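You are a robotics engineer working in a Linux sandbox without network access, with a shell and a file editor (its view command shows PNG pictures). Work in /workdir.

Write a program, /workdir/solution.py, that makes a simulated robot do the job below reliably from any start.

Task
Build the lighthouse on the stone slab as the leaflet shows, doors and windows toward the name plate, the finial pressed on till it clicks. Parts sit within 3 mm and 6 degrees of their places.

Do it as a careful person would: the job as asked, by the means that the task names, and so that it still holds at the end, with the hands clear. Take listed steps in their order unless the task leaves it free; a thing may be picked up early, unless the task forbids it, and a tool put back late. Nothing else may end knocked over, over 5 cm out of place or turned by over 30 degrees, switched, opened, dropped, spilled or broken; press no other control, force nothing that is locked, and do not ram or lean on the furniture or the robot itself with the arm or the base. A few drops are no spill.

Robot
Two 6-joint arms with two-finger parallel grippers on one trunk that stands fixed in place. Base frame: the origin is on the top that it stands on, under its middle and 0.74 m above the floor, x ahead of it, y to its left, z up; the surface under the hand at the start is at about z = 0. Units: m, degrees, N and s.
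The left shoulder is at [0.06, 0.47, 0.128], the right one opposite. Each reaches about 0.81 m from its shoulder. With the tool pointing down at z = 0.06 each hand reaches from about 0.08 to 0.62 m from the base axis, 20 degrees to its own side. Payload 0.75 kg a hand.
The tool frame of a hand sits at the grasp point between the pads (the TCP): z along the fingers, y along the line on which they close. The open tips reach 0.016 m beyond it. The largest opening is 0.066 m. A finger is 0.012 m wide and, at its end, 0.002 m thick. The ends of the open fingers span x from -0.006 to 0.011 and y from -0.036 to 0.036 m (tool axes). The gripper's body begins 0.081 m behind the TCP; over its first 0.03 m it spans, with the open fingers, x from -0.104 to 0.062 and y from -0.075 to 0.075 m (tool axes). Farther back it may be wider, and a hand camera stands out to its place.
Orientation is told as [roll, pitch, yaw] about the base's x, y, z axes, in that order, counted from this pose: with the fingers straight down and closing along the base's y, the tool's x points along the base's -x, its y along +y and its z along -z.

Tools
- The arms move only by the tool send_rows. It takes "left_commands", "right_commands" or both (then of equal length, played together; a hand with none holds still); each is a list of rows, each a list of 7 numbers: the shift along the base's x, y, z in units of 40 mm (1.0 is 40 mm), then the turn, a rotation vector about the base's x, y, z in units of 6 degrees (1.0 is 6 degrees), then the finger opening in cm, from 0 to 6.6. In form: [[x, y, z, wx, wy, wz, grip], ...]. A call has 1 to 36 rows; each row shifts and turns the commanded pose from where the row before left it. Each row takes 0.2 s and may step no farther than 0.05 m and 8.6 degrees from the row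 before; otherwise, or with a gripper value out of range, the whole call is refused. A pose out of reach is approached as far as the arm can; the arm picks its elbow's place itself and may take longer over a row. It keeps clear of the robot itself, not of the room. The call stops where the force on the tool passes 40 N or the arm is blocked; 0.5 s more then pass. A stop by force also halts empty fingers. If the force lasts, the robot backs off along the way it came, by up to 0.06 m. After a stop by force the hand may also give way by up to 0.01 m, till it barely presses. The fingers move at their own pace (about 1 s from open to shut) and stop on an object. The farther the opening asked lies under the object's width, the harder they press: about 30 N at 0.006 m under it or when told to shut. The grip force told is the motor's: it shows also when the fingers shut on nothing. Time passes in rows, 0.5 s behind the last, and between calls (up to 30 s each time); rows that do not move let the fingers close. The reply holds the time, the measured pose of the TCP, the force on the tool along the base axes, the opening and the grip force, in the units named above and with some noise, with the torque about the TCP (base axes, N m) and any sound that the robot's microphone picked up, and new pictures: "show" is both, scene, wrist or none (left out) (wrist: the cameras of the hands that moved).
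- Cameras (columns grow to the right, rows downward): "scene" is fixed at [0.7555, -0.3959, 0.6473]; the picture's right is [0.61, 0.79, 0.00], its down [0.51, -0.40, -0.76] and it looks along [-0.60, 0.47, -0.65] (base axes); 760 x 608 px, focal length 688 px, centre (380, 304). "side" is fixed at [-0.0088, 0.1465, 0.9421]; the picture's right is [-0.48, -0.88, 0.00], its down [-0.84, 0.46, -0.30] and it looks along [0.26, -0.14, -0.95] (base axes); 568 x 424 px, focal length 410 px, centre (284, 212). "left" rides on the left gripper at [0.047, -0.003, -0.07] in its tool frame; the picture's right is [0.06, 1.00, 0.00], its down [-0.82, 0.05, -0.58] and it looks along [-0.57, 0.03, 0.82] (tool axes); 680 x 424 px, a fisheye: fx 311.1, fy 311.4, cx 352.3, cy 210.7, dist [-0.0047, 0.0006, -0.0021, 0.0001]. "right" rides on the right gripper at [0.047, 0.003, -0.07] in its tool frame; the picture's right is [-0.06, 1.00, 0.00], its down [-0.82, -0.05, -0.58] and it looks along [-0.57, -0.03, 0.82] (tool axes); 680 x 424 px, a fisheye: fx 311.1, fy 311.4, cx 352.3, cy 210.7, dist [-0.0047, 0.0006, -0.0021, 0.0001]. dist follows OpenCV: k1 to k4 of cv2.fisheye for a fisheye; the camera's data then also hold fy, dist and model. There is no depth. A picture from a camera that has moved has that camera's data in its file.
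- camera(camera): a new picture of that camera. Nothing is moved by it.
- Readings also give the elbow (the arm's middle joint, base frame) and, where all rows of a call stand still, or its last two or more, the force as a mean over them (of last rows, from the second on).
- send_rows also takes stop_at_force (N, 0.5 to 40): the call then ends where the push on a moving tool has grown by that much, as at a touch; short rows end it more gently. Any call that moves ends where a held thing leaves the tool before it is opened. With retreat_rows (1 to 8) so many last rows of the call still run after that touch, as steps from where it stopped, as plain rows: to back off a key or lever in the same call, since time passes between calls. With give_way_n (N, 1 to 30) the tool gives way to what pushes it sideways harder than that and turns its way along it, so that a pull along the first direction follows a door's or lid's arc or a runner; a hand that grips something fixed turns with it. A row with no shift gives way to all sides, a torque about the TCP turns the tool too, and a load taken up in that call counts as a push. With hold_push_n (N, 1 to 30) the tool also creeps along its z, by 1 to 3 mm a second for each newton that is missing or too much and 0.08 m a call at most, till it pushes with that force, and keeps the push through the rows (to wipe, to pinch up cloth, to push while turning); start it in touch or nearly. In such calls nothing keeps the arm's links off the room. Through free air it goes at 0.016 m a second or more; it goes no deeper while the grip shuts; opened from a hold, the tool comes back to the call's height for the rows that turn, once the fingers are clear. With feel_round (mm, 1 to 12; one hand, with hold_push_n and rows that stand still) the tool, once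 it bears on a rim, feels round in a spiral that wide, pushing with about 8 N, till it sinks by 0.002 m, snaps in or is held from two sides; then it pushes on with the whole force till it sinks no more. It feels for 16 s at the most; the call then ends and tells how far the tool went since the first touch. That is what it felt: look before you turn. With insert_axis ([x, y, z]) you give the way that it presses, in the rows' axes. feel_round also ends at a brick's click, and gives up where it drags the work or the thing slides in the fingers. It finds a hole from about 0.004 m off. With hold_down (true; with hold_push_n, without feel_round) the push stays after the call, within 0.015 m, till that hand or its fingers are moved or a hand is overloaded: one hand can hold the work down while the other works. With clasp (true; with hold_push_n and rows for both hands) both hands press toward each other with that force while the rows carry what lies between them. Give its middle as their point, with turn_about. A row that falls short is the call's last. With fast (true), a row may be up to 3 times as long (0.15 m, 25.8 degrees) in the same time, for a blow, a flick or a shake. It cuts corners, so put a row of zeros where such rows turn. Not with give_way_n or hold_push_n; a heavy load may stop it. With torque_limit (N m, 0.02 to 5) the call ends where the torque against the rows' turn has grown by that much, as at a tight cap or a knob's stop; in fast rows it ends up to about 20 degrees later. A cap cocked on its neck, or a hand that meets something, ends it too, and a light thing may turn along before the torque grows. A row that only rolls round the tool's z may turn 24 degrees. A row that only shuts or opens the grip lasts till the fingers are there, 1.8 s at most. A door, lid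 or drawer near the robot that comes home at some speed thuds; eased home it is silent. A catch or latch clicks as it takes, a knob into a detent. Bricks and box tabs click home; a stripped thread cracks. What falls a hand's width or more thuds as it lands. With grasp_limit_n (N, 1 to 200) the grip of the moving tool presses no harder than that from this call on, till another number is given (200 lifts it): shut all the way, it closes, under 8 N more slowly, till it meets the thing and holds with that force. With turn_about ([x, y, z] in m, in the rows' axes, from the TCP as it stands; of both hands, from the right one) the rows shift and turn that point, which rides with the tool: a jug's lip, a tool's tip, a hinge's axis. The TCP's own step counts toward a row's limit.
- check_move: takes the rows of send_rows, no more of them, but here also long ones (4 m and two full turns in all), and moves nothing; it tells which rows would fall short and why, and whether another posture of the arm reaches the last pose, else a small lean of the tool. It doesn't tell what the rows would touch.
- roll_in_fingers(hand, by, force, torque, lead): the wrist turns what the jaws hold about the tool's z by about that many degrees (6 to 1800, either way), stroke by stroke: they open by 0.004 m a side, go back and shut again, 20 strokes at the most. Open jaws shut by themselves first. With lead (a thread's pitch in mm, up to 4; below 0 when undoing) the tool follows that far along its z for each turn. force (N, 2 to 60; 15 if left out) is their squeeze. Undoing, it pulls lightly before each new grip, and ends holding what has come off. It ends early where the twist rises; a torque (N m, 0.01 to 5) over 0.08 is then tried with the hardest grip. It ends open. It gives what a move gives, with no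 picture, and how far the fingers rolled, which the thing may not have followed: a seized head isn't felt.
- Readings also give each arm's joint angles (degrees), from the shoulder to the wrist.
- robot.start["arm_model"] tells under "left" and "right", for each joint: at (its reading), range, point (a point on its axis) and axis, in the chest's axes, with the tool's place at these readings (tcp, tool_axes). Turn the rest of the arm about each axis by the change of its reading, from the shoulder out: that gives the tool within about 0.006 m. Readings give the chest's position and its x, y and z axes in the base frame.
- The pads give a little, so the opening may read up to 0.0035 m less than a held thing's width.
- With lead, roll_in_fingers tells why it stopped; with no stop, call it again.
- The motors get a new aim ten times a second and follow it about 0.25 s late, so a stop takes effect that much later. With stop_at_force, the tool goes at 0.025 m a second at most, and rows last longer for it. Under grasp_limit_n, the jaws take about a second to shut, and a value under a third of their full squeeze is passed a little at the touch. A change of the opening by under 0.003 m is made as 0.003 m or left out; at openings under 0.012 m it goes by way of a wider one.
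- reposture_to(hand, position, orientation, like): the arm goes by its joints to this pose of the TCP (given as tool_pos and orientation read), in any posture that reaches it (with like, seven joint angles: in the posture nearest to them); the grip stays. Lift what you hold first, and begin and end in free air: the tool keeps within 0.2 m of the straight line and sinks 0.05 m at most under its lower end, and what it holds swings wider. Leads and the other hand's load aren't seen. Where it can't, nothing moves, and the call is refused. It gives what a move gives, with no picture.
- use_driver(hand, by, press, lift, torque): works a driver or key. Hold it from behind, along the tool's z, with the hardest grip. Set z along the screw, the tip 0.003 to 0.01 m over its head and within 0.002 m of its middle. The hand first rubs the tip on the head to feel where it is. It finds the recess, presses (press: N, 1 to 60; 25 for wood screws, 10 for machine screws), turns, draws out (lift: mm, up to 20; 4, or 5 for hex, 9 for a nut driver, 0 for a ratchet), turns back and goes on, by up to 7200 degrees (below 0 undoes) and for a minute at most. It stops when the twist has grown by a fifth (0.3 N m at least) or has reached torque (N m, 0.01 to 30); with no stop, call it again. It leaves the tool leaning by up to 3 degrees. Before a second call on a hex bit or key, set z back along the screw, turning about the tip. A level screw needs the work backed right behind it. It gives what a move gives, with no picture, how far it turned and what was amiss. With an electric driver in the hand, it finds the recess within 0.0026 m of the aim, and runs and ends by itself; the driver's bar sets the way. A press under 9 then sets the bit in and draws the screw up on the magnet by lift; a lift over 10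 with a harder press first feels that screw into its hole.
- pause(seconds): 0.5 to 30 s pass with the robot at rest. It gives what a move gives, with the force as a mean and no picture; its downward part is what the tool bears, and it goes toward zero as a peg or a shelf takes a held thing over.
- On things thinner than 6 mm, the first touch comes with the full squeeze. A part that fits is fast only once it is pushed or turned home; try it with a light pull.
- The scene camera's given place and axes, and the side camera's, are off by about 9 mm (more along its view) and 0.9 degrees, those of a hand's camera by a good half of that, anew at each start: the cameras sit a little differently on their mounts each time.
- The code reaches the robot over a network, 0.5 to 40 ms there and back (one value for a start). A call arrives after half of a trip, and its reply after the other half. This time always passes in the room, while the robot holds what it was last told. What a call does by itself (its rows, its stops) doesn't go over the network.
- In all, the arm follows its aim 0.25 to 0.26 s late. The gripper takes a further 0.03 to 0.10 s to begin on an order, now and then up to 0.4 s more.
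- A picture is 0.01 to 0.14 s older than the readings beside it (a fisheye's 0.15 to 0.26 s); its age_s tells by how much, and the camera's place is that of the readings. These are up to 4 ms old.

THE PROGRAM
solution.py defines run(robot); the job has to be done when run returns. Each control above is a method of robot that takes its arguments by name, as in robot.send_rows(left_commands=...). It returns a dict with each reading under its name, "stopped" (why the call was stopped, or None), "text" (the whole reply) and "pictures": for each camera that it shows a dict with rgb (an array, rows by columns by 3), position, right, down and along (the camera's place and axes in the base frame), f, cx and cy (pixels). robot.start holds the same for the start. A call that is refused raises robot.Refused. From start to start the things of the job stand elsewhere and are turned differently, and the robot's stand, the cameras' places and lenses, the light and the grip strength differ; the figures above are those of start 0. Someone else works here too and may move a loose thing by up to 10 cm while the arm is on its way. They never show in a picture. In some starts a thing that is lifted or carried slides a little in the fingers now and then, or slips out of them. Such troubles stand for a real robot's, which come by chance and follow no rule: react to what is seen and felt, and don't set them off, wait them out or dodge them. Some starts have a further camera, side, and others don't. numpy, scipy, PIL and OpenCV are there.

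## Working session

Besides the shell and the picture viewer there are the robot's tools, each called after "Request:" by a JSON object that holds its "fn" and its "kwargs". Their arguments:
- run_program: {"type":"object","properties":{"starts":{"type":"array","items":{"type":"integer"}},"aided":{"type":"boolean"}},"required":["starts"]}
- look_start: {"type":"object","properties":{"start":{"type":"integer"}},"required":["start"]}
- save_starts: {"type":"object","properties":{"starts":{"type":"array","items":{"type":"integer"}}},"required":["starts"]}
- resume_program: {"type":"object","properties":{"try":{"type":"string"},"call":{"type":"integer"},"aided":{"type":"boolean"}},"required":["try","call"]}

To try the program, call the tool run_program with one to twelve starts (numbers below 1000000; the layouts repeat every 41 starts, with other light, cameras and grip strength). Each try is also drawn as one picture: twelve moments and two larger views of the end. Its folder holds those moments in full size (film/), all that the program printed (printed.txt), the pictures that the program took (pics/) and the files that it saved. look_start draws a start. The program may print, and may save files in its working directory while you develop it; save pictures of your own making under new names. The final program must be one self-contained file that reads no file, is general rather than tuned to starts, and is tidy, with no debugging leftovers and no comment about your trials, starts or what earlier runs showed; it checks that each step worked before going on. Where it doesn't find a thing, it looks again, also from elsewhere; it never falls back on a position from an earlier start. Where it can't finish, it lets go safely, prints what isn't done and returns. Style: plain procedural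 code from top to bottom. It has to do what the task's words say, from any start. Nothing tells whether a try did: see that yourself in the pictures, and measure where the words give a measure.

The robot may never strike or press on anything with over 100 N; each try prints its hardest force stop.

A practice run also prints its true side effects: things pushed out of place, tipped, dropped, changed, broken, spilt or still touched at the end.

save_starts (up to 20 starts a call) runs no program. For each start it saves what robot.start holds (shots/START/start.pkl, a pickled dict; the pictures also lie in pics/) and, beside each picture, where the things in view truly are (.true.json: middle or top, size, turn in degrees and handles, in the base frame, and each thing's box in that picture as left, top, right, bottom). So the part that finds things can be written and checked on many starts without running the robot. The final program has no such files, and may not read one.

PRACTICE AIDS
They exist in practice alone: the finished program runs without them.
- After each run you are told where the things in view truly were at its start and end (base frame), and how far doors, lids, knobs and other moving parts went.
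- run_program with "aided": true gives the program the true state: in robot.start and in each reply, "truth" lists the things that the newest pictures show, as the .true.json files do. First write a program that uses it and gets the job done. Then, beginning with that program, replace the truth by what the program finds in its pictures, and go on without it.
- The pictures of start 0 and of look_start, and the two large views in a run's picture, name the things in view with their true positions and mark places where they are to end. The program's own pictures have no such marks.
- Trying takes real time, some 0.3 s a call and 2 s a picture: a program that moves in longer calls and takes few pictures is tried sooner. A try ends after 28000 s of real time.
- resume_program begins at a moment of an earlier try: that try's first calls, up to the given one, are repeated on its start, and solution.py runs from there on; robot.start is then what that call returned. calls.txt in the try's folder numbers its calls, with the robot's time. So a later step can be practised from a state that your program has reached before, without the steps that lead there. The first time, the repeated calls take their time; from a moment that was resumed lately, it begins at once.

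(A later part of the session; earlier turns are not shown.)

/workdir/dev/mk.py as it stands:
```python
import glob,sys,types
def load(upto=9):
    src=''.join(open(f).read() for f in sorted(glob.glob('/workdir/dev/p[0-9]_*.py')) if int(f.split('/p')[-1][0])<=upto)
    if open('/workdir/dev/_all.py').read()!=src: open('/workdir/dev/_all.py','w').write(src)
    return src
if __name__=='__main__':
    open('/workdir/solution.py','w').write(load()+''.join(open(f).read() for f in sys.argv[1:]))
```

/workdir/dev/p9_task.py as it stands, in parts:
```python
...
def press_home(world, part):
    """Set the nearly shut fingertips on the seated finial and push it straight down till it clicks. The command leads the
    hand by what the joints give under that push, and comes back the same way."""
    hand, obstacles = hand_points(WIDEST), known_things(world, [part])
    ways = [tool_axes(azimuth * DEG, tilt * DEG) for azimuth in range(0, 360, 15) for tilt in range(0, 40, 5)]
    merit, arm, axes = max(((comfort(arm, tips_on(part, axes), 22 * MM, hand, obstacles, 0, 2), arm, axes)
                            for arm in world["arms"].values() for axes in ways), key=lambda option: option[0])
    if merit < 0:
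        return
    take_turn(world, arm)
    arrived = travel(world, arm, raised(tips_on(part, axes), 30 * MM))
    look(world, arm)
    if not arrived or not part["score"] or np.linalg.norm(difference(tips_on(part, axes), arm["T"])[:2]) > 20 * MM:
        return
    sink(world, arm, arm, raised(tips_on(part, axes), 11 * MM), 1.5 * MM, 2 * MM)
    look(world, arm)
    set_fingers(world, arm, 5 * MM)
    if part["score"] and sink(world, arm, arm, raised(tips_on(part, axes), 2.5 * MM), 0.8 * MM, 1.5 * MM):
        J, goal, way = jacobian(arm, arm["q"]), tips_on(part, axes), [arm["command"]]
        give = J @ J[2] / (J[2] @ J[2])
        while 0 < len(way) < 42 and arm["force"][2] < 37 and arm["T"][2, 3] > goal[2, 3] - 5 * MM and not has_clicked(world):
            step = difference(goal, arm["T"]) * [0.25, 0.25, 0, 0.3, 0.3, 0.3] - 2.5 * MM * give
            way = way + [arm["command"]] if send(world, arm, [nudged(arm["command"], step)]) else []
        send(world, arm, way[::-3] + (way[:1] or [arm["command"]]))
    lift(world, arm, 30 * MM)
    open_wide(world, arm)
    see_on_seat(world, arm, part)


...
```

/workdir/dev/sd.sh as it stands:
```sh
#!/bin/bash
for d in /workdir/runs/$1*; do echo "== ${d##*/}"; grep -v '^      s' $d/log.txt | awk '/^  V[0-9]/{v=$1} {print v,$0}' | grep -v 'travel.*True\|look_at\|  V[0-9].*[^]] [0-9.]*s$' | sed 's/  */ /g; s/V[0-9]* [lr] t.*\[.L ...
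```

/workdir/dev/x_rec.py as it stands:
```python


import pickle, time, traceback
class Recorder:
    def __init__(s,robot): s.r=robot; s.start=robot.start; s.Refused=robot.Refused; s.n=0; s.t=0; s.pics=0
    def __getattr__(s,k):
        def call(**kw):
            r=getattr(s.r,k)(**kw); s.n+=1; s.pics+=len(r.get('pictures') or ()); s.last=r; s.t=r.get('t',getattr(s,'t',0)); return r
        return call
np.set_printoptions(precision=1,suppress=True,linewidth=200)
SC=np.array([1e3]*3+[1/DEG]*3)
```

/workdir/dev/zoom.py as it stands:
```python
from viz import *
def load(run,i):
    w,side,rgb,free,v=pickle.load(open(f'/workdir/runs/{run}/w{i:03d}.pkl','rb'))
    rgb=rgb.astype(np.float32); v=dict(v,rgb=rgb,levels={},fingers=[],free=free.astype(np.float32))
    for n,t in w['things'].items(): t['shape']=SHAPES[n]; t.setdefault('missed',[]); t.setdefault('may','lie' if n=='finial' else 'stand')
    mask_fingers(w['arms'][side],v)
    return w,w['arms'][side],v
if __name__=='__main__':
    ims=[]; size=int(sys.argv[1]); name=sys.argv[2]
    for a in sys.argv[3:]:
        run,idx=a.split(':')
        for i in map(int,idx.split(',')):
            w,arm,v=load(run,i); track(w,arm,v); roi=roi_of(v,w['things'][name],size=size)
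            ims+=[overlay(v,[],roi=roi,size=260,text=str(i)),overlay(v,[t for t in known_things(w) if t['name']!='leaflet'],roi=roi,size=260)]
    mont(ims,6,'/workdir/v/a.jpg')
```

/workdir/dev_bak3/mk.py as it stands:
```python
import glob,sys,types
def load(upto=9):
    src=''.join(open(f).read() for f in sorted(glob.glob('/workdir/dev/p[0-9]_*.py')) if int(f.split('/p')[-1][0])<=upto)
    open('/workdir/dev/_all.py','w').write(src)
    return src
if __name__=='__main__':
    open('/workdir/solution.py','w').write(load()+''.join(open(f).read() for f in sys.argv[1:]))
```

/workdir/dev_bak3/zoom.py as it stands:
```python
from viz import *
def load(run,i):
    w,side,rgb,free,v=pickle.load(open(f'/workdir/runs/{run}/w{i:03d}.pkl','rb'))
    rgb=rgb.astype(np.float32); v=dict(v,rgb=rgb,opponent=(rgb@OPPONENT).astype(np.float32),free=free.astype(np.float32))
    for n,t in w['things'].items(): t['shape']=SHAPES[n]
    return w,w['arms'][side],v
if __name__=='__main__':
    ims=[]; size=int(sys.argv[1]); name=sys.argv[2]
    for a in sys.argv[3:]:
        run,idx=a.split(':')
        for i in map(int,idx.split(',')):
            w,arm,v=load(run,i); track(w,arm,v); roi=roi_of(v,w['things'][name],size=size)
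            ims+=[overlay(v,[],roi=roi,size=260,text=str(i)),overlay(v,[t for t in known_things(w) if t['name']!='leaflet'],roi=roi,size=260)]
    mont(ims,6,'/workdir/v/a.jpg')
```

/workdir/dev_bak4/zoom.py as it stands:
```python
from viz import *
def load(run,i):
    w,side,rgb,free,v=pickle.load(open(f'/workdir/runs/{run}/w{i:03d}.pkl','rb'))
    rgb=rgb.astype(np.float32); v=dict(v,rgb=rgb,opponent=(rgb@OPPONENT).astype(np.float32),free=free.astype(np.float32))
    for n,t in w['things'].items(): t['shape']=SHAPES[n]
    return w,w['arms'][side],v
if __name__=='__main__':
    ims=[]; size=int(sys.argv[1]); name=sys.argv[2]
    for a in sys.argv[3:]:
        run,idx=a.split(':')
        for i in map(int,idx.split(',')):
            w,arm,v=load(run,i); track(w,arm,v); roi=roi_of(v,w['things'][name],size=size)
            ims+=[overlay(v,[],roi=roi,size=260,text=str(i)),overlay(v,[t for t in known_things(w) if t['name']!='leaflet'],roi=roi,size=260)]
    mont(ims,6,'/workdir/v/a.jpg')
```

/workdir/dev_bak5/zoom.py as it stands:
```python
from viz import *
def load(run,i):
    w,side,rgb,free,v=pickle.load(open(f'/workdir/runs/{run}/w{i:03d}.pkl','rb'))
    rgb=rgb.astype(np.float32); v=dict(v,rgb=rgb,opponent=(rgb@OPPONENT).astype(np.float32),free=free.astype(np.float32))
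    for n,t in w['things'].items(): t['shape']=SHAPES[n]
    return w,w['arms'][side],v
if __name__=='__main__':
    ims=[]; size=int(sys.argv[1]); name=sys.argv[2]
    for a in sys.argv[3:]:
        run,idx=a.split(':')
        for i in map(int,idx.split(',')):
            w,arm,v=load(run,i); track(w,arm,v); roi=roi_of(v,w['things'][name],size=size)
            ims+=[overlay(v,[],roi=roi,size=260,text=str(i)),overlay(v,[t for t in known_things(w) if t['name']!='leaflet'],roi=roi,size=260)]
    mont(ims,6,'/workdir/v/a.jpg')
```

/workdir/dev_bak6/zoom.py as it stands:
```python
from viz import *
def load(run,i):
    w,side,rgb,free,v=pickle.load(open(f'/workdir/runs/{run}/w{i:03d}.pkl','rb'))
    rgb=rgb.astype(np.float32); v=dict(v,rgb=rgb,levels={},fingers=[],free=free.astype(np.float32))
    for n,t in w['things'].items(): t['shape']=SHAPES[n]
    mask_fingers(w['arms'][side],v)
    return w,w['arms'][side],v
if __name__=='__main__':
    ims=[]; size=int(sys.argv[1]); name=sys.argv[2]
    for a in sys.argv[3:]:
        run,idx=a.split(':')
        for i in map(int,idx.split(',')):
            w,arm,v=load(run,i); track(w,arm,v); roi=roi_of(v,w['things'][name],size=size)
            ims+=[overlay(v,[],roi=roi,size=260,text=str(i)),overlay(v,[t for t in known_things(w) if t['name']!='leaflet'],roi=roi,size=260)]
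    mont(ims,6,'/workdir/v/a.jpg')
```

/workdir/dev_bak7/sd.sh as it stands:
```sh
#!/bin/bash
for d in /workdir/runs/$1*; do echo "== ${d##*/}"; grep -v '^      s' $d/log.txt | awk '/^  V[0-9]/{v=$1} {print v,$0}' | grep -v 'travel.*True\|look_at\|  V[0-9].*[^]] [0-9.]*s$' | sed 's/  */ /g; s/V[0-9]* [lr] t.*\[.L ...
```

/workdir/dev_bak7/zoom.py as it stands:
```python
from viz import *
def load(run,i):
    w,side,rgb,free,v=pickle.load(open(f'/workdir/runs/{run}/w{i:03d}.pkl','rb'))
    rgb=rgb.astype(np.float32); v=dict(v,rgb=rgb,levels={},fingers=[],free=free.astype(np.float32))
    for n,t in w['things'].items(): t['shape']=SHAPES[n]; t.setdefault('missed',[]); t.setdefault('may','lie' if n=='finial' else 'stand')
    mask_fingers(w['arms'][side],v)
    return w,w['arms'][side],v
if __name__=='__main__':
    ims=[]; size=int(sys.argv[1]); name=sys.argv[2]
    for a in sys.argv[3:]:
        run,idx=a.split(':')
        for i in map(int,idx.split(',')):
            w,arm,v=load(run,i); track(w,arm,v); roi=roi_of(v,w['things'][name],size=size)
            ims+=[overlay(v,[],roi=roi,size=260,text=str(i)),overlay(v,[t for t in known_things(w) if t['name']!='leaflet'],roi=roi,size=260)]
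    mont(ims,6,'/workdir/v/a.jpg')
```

```bash
cd /workdir && sed -i 's/arm\["force"\]\[2\] < 37/arm["force"][2] < 35/' dev/p9_task.py && cp -r dev dev_bak8 && cat dev/x_drop.py && python3 dev/mk.py dev/x_rec.py dev/x_dbg.py dev/x_drop.py
```

```text
_dropped=set(); _rng=[None]
_fit_in=fit_in
def fit_in(world,arm,part,yaw):
    if _rng[0] is None: _rng[0]=np.random.default_rng(int(world['robot'].start['pictures']['left']['rgb'].sum()))
    if part['name'] not in _dropped and _rng[0].random()<0.6: _W['drop']=_rng[0].uniform(0.1,0.9)
    _dropped.add(part['name'])
    return _fit_in(world,arm,part,yaw)
_send2=send
def send(world,arm,commands,**k):
    f=_W.pop('drop',None)
    if f is None: return _send2(world,arm,commands,**k)
    if _send2(world,arm,commands[:max(1,int(f*len(commands)))]):
        log('    !! TESTDROP',arm['holds']['name'],arm['holds']['T'][:3,3]*1e3)
        set_fingers(world,arm,arm['width']+9*MM); set_fingers(world,arm,0)
    arm['bumped']=True
    return False
```

Request:
{"fn": "run_program", "kwargs": {"starts": [13731,13814,14021,12903], "aided": true}}

```text
start 13731: the program ran to its end; ended at 1653 s after 886 calls; force stops 0; side effects: none; picture: runs/036_start13731/film.png
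truly, at the start (base frame, m): stone slab middle [0.318, 0.067, 0.023], turned -80.0 degrees; door drum middle [0.371, 0.348, 0.027], turned -87.0 degrees; wide red drum middle [0.27, 0.249, 0.027], turned -87.0 degrees; window drum middle [0.266, 0.344, 0.027], turned -87.0 degrees; narrow red drum middle [0.375, 0.253, 0.027], turned -87.0 degrees; black gallery middle [0.392, -0.112, 0.017], turned -90.0 degrees; yellow lamp middle [0.4, -0.175, 0.019], turned -90.0 degrees; clear lantern middle [0.395, -0.23, 0.023], turned -90.0 degrees; green dome middle [0.325, -0.11, 0.022], turned -90.0 degrees; white cottage middle [0.262, -0.12, 0.021], turned -90.0 degrees; red roof middle [0.262, -0.215, 0.021], turned -90.0 degrees; orange life ring middle [0.33, -0.23, 0.01], turned -90.0 degrees; brass finial middle [0.335, -0.17, 0.016], turned -90.0 degrees; lantern tray middle [0.33, -0.17, 0.008], turned -90.0 degrees; tower tray middle [0.323, 0.296, 0.008], turned -87.0 degrees; lighthouse leaflet middle [0.585, 0.123, 0.133], turned -98.0 degrees
truly, at the end (base frame, m): stone slab middle [0.318, 0.067, 0.023], turned -80.0 degrees; door drum middle [0.32, 0.104, 0.046], turned -81.0 degrees; wide red drum middle [0.32, 0.105, 0.082], turned -88.0 degrees; window drum middle [0.32, 0.105, 0.118], turned -82.0 degrees; narrow red drum middle [0.32, 0.105, 0.154], turned -89.0 degrees; black gallery middle [0.319, 0.105, 0.18], turned -149.0 degrees; yellow lamp middle [0.319, 0.105, 0.195], turned -59.0 degrees; clear lantern middle [0.32, 0.104, 0.199], turned -68.0 degrees; green dome middle [0.32, 0.104, 0.227], turned -93.0 degrees; white cottage middle [0.348, 0.027, 0.04], turned -80.0 degrees; red roof middle [0.348, 0.026, 0.065], turned -80.0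 degrees; orange life ring middle [0.291, 0.013, 0.029], turned -117.0 degrees; brass finial middle [0.32, 0.104, 0.247], turned -150.0 degrees; tower tray middle [0.323, 0.296, 0.008], turned -87.0 degrees; toy boat middle [0.25, 0.6, 0.018], turned -20.0 degrees; lantern tray middle [0.33, -0.17, 0.008], turned -90.0 degrees
The lighthouse is built and the finial has clicked.
pics 127 cpu 570 worst (1.5, 'roof') (2.0, 'window drum') tilt 180

start 13814: the program ran to its end; ended at 1318 s after 840 calls; force stops 0; side effects: none; picture: runs/036_start13814/film.png
truly, at the start (base frame, m): stone slab middle [0.318, 0.067, 0.023], turned -158.0 degrees; door drum middle [0.363, 0.365, 0.027], turned -98.0 degrees; wide red drum middle [0.245, 0.286, 0.027], turned -98.0 degrees; window drum middle [0.259, 0.38, 0.027], turned -98.0 degrees; narrow red drum middle [0.349, 0.271, 0.027], turned -98.0 degrees; black gallery middle [0.378, -0.105, 0.017], turned -83.0 degrees; yellow lamp middle [0.394, -0.166, 0.019], turned -83.0 degrees; clear lantern middle [0.395, -0.221, 0.023], turned -83.0 degrees; green dome middle [0.311, -0.111, 0.022], turned -83.0 degrees; white cottage middle [0.25, -0.128, 0.021], turned -83.0 degrees; red roof middle [0.261, -0.222, 0.021], turned -83.0 degrees; orange life ring middle [0.331, -0.229, 0.01], turned -83.0 degrees; brass finial middle [0.328, -0.169, 0.016], turned -83.0 degrees; lantern tray middle [0.323, -0.17, 0.008], turned -83.0 degrees; tower tray middle [0.306, 0.322, 0.008], turned -98.0 degrees; lighthouse leaflet middle [0.596, 0.08, 0.133], turned -93.0 degrees
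truly, at the end (base frame, m): stone slab middle [0.318, 0.067, 0.023], turned -158.0 degrees; door drum middle [0.355, 0.073, 0.046], turned -159.0 degrees; wide red drum middle [0.356, 0.074, 0.082], turned -99.0 degrees; window drum middle [0.356, 0.074, 0.118], turned -159.0 degrees; narrow red drum middle [0.356, 0.074, 0.154], turned -97.0 degrees; black gallery middle [0.355, 0.074, 0.18], turned 51.0 degrees; yellow lamp middle [0.355, 0.073, 0.195], turned -22.0 degrees; clear lantern middle [0.355, 0.074, 0.199], turned -97.0 degrees; green dome middle [0.355, 0.073, 0.227], turned 0.0 degrees; white cottage middle [0.284, 0.029, 0.04], turned -158.0 degrees; red roof middle [0.284, 0.029, 0.065], turned -158.0 degrees; orange life ring middle [0.26, 0.083, 0.029], turned -66.0 degrees; brass finial middle [0.355, 0.073, 0.247], turned -142.0 degrees; tower tray middle [0.306, 0.322, 0.008], turned -98.0 degrees; toy boat middle [0.25, 0.6, 0.018], turned -20.0 degrees; lantern tray middle [0.323, -0.169, 0.008], turned -83.0 degrees
The lighthouse is built and the finial has clicked.
pics 120 cpu 285 worst (1.6, 'roof') (1.0, 'window drum') tilt 0

start 14021: the program ran to its end; ended at 1503 s after 882 calls; force stops 0; side effects: none; picture: runs/036_start14021/film.png
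truly, at the start (base frame, m): stone slab middle [0.319, 0.06, 0.023], turned -180.0 degrees; door drum middle [0.36, 0.347, 0.027], turned -92.0 degrees; wide red drum middle [0.252, 0.256, 0.027], turned -92.0 degrees; window drum middle [0.255, 0.351, 0.027], turned -92.0 degrees; narrow red drum middle [0.357, 0.252, 0.027], turned -92.0 degrees; black gallery middle [0.384, -0.119, 0.017], turned -95.0 degrees; yellow lamp middle [0.387, -0.183, 0.019], turned -95.0 degrees; clear lantern middle [0.377, -0.237, 0.023], turned -95.0 degrees; green dome middle [0.317, -0.112, 0.022], turned -95.0 degrees; white cottage middle [0.253, -0.117, 0.021], turned -95.0 degrees; red roof middle [0.246, -0.212, 0.021], turned -95.0 degrees; orange life ring middle [0.312, -0.232, 0.01], turned -95.0 degrees; brass finial middle [0.322, -0.173, 0.016], turned -95.0 degrees; lantern tray middle [0.317, -0.172, 0.008], turned -95.0 degrees; tower tray middle [0.308, 0.299, 0.008], turned -92.0 degrees; lighthouse leaflet middle [0.581, 0.092, 0.133], turned -96.0 degrees
truly, at the end (base frame, m): stone slab middle [0.319, 0.06, 0.023], turned -180.0 degrees; door drum middle [0.356, 0.052, 0.046], turned 177.0 degrees; wide red drum middle [0.356, 0.052, 0.082], turned -154.0 degrees; window drum middle [0.356, 0.052, 0.118], turned 177.0 degrees; narrow red drum middle [0.356, 0.052, 0.154], turned -92.0 degrees; black gallery middle [0.356, 0.051, 0.18], turned -139.0 degrees; yellow lamp middle [0.355, 0.051, 0.195], turned 11.0 degrees; clear lantern middle [0.356, 0.051, 0.199], turned -94.0 degrees; green dome middle [0.355, 0.05, 0.227], turned 62.0 degrees; white cottage middle [0.274, 0.037, 0.04], turned 180.0 degrees; red roof middle [0.273, 0.037, 0.065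], turned 179.0 degrees; orange life ring middle [0.271, 0.095, 0.029], turned -95.0 degrees; brass finial middle [0.355, 0.05, 0.247], turned -122.0 degrees; tower tray middle [0.308, 0.301, 0.008], turned -92.0 degrees; toy boat middle [0.25, 0.6, 0.018], turned -20.0 degrees; lantern tray middle [0.317, -0.172, 0.008], turned -95.0 degrees
The lighthouse is built and the finial has clicked.
pics 133 cpu 334 worst (2.3, 'dome') (3.0, 'window drum') tilt 0

start 12903: the program ran to its end; ended at 5027 s after 1929 calls; force stops 0; side effects: none; picture: runs/036_start12903/film.png
truly, at the start (base frame, m): stone slab middle [0.332, 0.043, 0.023], turned -177.0 degrees; door drum middle [0.364, 0.319, 0.027], turned -97.0 degrees; wide red drum middle [0.248, 0.238, 0.027], turned -97.0 degrees; window drum middle [0.26, 0.332, 0.027], turned -97.0 degrees; narrow red drum middle [0.352, 0.225, 0.027], turned -97.0 degrees; black gallery middle [0.39, -0.132, 0.017], turned -93.0 degrees; yellow lamp middle [0.395, -0.196, 0.019], turned -93.0 degrees; clear lantern middle [0.387, -0.25, 0.023], turned -93.0 degrees; green dome middle [0.324, -0.126, 0.022], turned -93.0 degrees; white cottage middle [0.26, -0.133, 0.021], turned -93.0 degrees; red roof middle [0.255, -0.228, 0.021], turned -93.0 degrees; orange life ring middle [0.322, -0.247, 0.01], turned -93.0 degrees; brass finial middle [0.33, -0.199, 0.012], turned -121.0 degrees; lantern tray middle [0.325, -0.187, 0.008], turned -93.0 degrees; tower tray middle [0.308, 0.276, 0.008], turned -97.0 degrees; lighthouse leaflet middle [0.562, -0.005, 0.133], turned -92.0 degrees
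truly, at the end (base frame, m): stone slab middle [0.332, 0.043, 0.023], turned -177.0 degrees; door drum middle [0.37, 0.036, 0.046], turned -177.0 degrees; wide red drum middle [0.37, 0.036, 0.082], turned -129.0 degrees; window drum middle [0.371, 0.037, 0.118], turned -178.0 degrees; narrow red drum middle [0.371, 0.037, 0.154], turned -97.0 degrees; black gallery middle [0.371, 0.037, 0.18], turned -5.0 degrees; yellow lamp middle [0.371, 0.037, 0.195], turned -26.0 degrees; clear lantern middle [0.371, 0.038, 0.199], turned -65.0 degrees; green dome middle [0.371, 0.038, 0.227], turned -77.0 degrees; white cottage middle [0.289, 0.018, 0.04], turned -177.0 degrees; red roof middle [0.289, 0.018, 0.065], turned -177.0 degrees; orange life ring middle [0.282, 0.076, 0.029], turned -135.0 degrees; brass finial middle [0.46, -0.028, 0.007], turned -3.0 degrees; tower tray middle [0.308, 0.276, 0.008], turned -97.0 degrees; toy boat middle [0.25, 0.6, 0.018], turned -20.0 degrees; lantern tray middle [0.326, -0.185, 0.008], turned -93.0 degrees
Not done: finial
pics 358 cpu 1394 worst (264.6, 'finial') (1.0, 'window drum') tilt 88
```

```bash
cd /workdir && grep 'tilt180' runs/036_start13731/log.txt | head -2 | cut -c1-120; grep -h TESTDROP runs/036*/log.txt | wc -l; awk '/TESTDROP finial/{p=1} p' runs/036_start12903/log.txt | grep -v '^      s' | awk '/^  V[0-9]/{v=$1} {print v,$0}' | grep -v 'travel.*True\|look_at\|  V[0-9].*[^]] [0-9.]*s$' | sed 's/  */ /g; s/V[0-9]* [lr] t.*\[.LOST/LOST/; s/ q\[.*//' | cut -c1-130 | head -40; dev/sd.sh 036_start12903 110 200 | grep -n 'TESTDROP\|PLAN' | head -40
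```

```text
  V105 r t1389 c702 hand[-0.   0.4 -0.1  0.   0.   0. ] part[-0.   0.5 -0.   0.1 -0.1  0. ] 0.33/495 base 0.49/319 REL[ 
  V106 r t1403 c720 hand[ 0.   0.   0.1  0.  -0.   0. ] part[-0.1 -0.7  0.2 -0.1 -0.1  0. ] 0.34/412 base 0.52/299 REL[ 
21
 !! TESTDROP finial [ 371.4 -170.3 243.7]
 !! c 920 ['heard: thud']
 !! DROPPED finial 0.0
 travel finial => False w0.0
 fit_in finial => False w0.0
 !! c 922 ['right SHORT: row 2 (row 2: joint 5 at its end (1 is at the shoulder); short by 0.009 m and 0.0 degrees)']
 adopt finial 0.00>0.42 [ 359.5 -255.6 17.4] up0.7 err[2.5 0.4 5.4] tilt85
V143 see_on_seat finial => None w65.7
V143 carry finial => None 9.3s
V143 next_move finial => ('right', np.float64(5.45), 'tilt', 40) 3.5s
V143 PLAN finial right 5.5 pick -5 place 40 w14 open24 to [374.7 35.6 236.5] 
V145 close_on finial => True 5.4s
V145 !! SLID finial [-0. -0.9 -4.9 16.6 -6.3 -1.1]
V148 !! SLID finial [ 4. 4. 3.1 24. -25.7 0.4]
V148 !! MOVED window drum [370. 36. 118.] [373. 40. 119.] tilt 3 since V 148
V148 !! MOVED narrow red drum [370. 37. 154.] [374. 42. 155.] tilt 3 since V 148
V148 !! MOVED gallery [370. 37. 180.] [375. 43. 181.] tilt 3 since V 148
V148 !! MOVED lamp [370. 37. 195.] [376. 44. 196.] tilt 3 since V 148
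V148 !! MOVED lantern [370. 37. 199.] [376. 44. 200.] tilt 3 since V 148
V148 !! MOVED dome [370. 37. 227.] [377. 45. 228.] tilt 3 since V 148
V149 LOST lantern', 'LOST dome'] 1.1s
V149 fit_in finial => True w13.6
V149 !! c 967 ['heard: thud']
V149 !! MOVED narrow red drum [374. 42. 155.] [371. 37. 154.] tilt 0 since V 149
V149 !! MOVED gallery [375. 43. 181.] [371. 37. 180.] tilt 0 since V 149
V149 !! MOVED lamp [376. 44. 196.] [371. 37. 195.] tilt 0 since V 149
V149 !! MOVED lantern [376. 44. 200.] [371. 38. 199.] tilt 0 since V 149
V149 !! MOVED dome [377. 45. 228.] [371. 38. 227.] tilt 0 since V 149
V150 see_on_seat finial => None w65.9
V150 carry finial => None 14.2s
V162 adopt finial 0.00>0.46 [463.3 -24.1 5.1] up0.1 err[ 5.3 3.9 -1.9] tilt88
V163 next_move finial => None 4.8s
V163 carry finial => None 4.8s
V173 adopt finial 0.00>0.42 [462. -29.7 12.3] up0.7 err[ 4. -1.7 5.3] tilt88
V174 next_move finial => ('right', np.float64(3.47), 'tilt', 87) 6.5s
V174 PLAN finial right 3.5 pick 45 place 5 w18 open22 to [ 375.7 -163.7 12. ] detour up0.7>0.0
V175 adopt finial 0.00>0.42 [463.4 -26.5 6.9] up-0.0 err[ 5.4 1.5 -0.1] tilt88
V176 !! c 1093 ['right SHORT: row 18 (row 18: joint 2 at its end (1 is at the shoulder); short by 0.002 m and 6.0 degrees)']
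V176 !! c 1095 ['right SHORT: row 2 (row 2: joint 2 at its end (1 is at the shoulder); short by 0.011 m and 0.0 degrees)']
V176 !! MOVED leaflet [562. -5. 133.] [598. 14. 133.] tilt 0 since V 176
3:V13 !! TESTDROP roof [ 284 -155 95]
7:V29 !! TESTDROP life ring [ 323 -237 110]
9:V40 !! TESTDROP door drum [376 293 89]
17:V81 PLAN gallery right 4 pick -15 place -62 to [374 34 168] 
21:V93 !! TESTDROP lamp [ 402 -194 212]
23:V95 PLAN lamp right 5 pick 20 place 22 to [ 257 -224 13] detour up-0.0>0.0
26:V98 PLAN lamp right 4 pick 0 place -3 to [ 382 -150 13] detour up-0.1>0.0
27:V103 PLAN lamp right 5 pick 30 place 31 to [ 262 -159 13] detour up-0.0>0.0
28:V108 PLAN lamp right 4 pick -35 place 57 to [376 35. 181. ] 
29:V118 !! TESTDROP lantern [ 412 -159 227]
31:V139 PLAN finial right 5 pick -30 place 57 to [375 35 236] 
32:V142 !! TESTDROP finial [ 371 -170 243]
35:V143 PLAN finial right 5 pick -5 place 40 to [374 35 236] 
53:V174 PLAN finial right 3 pick 45 place 5 to [ 375 -163 12. ] detour up0.7>0.0
```

```bash
cd /workdir/dev && export OMP_NUM_THREADS=1 && grep '^  V14[3-8]' ../runs/036_start12903/log.txt | sed 's/  */ /g; s/hand\[[^]]*\]//' | cut -c1-170; grep -B3 'tilt180' ../runs/036_start13731/log.txt | grep -m1 'travel\|close_on' | cut -c1-60; python3 zoom.py 60 finial 036_start12903:144,145,146,147,148,149
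```

```text
 V143 r t1755 c925  part[ -9.7 -78.6 -234.5 -12. -37.9 -169.4] 0.47/63 base 0.63/72 err[2.5 0.4 5.4] tilt85 2.9s
 V144 r t1775 c929  part[ 0.3 0.1 -0.1 0.4 -0.1 2.9] 0.58/62 base 0.00/0 err[3.1 0.3 5.3] tilt85 5.0s
 V145 r t1786 c935  part[ 0.1 0.1 -0.1 0.7 -0.3 0.7] 0.42/65 base 0.00/0 err[3.2 0.3 5.1] tilt85 0.1s
 V146 r t1792 c941  part[-0. -0.9 -5.2 17.1 -6.5 -1.2] 0.53/44 base 0.00/0 err[ 2.6 -2. -3.8] tilt86 0.7s
 V147 r t1805 c946  part[-0.5 -1.1 -0.3 -1.3 1. -0.3] 0.28/43 base 0.65/95 REL[-1.3 -4. 38.4 -1. 0.2 0. ] err[ 7.4 0.8 -0.4] tilt22 0.5s
 V148 r t1808 c950  part[-0.6 -0.5 0.2 -0.4 0.3 -0.1] 0.31/43 base 0.51/188 REL[-0.3 -0.7 15. -0.5 0.5 -0. ] err[6.7 0.1 0.2] tilt21 0.7s
```

View /workdir/v/a.jpg

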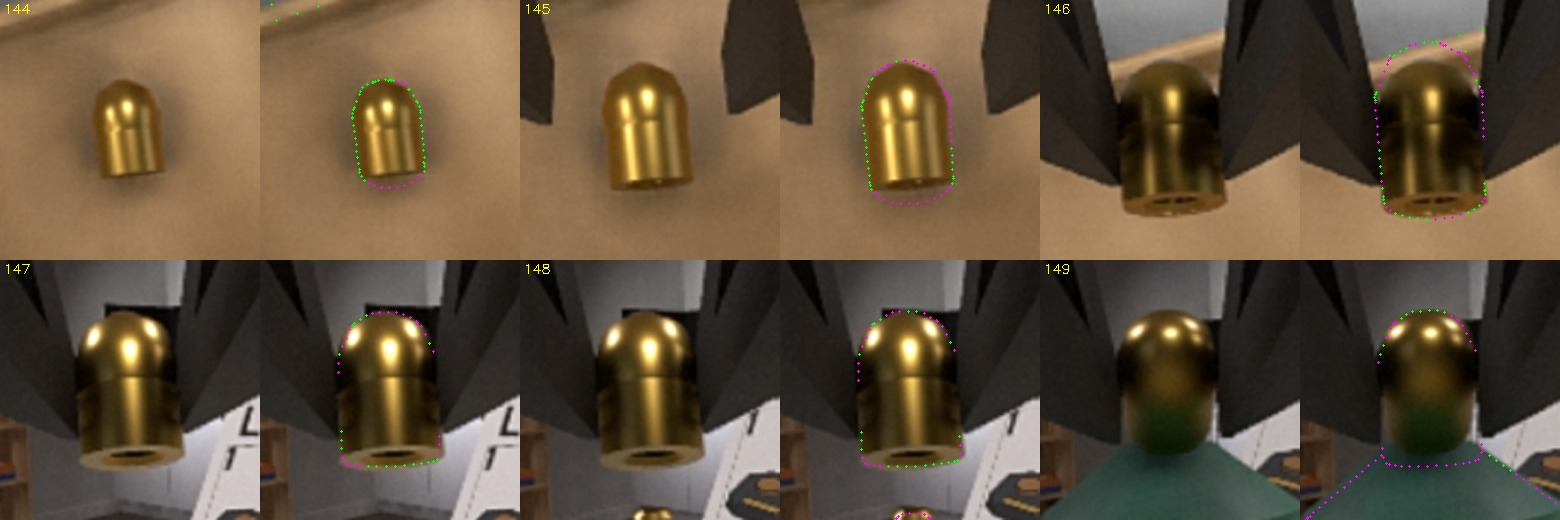

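```bash
cd /workdir && ls dev && wc -l dev/p*.py && cat dev/mk.py && ls runs | tail -5
```

```text
_all.py
ed.py
ev.py
hz.py
kin.py
mk.py
mont.py
mv.py
old
old_all.py
p1_head.py
p2_vision.py
p3_fit.py
p4_models.py
p5_arm.py
p6_world.py
p7_motion.py
p8_search.py
p9_task.py
plot.py
probe_base.py
sd.sh
shapes_param.py
sm.sh
t_align.py
t_bench.py
t_bias.py
t_boot.py
t_cal.py
t_cal2.py
t_det.py
t_err.py
t_fin.py
t_find.py
t_finger.py
t_grip.py
t_hard.py
t_lan.py
t_lan2.py
t_lan3.py
t_leaf.py
t_leaf2.py
t_load.py
t_mask.py
t_mkset.py
t_own.py
t_p7.py
t_parts.py
t_plan.py
t_prof.py
t_reach.py
t_reach2.py
t_reach3.py
t_sag.py
t_servo.py
t_shape.py
t_slab.py
t_small.py
t_stack.py
t_study.py
t_trav.py
t_x.py
viz.py
x_aid.py
x_dbg.py
x_drop.py
x_pa.py
x_play.py
x_press.py
x_reach.py
x_rec.py
x_resume.py
x_servo.py
x_short.py
x_survey.py
zoom.py
   32 dev/p1_head.py
  251 dev/p2_vision.py
  135 dev/p3_fit.py
   94 dev/p4_models.py
   84 dev/p5_arm.py
  143 dev/p6_world.py
  216 dev/p7_motion.py
  368 dev/p8_search.py
  434 dev/p9_task.py
   10 dev/plot.py
   26 dev/probe_base.py
 1793 total
import glob,sys,types
def load(upto=9):
    src=''.join(open(f).read() for f in sorted(glob.glob('/workdir/dev/p[0-9]_*.py')) if int(f.split('/p')[-1][0])<=upto)
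    if open('/workdir/dev/_all.py').read()!=src: open('/workdir/dev/_all.py','w').write(src)
    return src
if __name__=='__main__':
    open('/workdir/solution.py','w').write(load()+''.join(open(f).read() for f in sys.argv[1:]))
035_start13317
036_start12903
036_start13731
036_start13814
036_start14021
```

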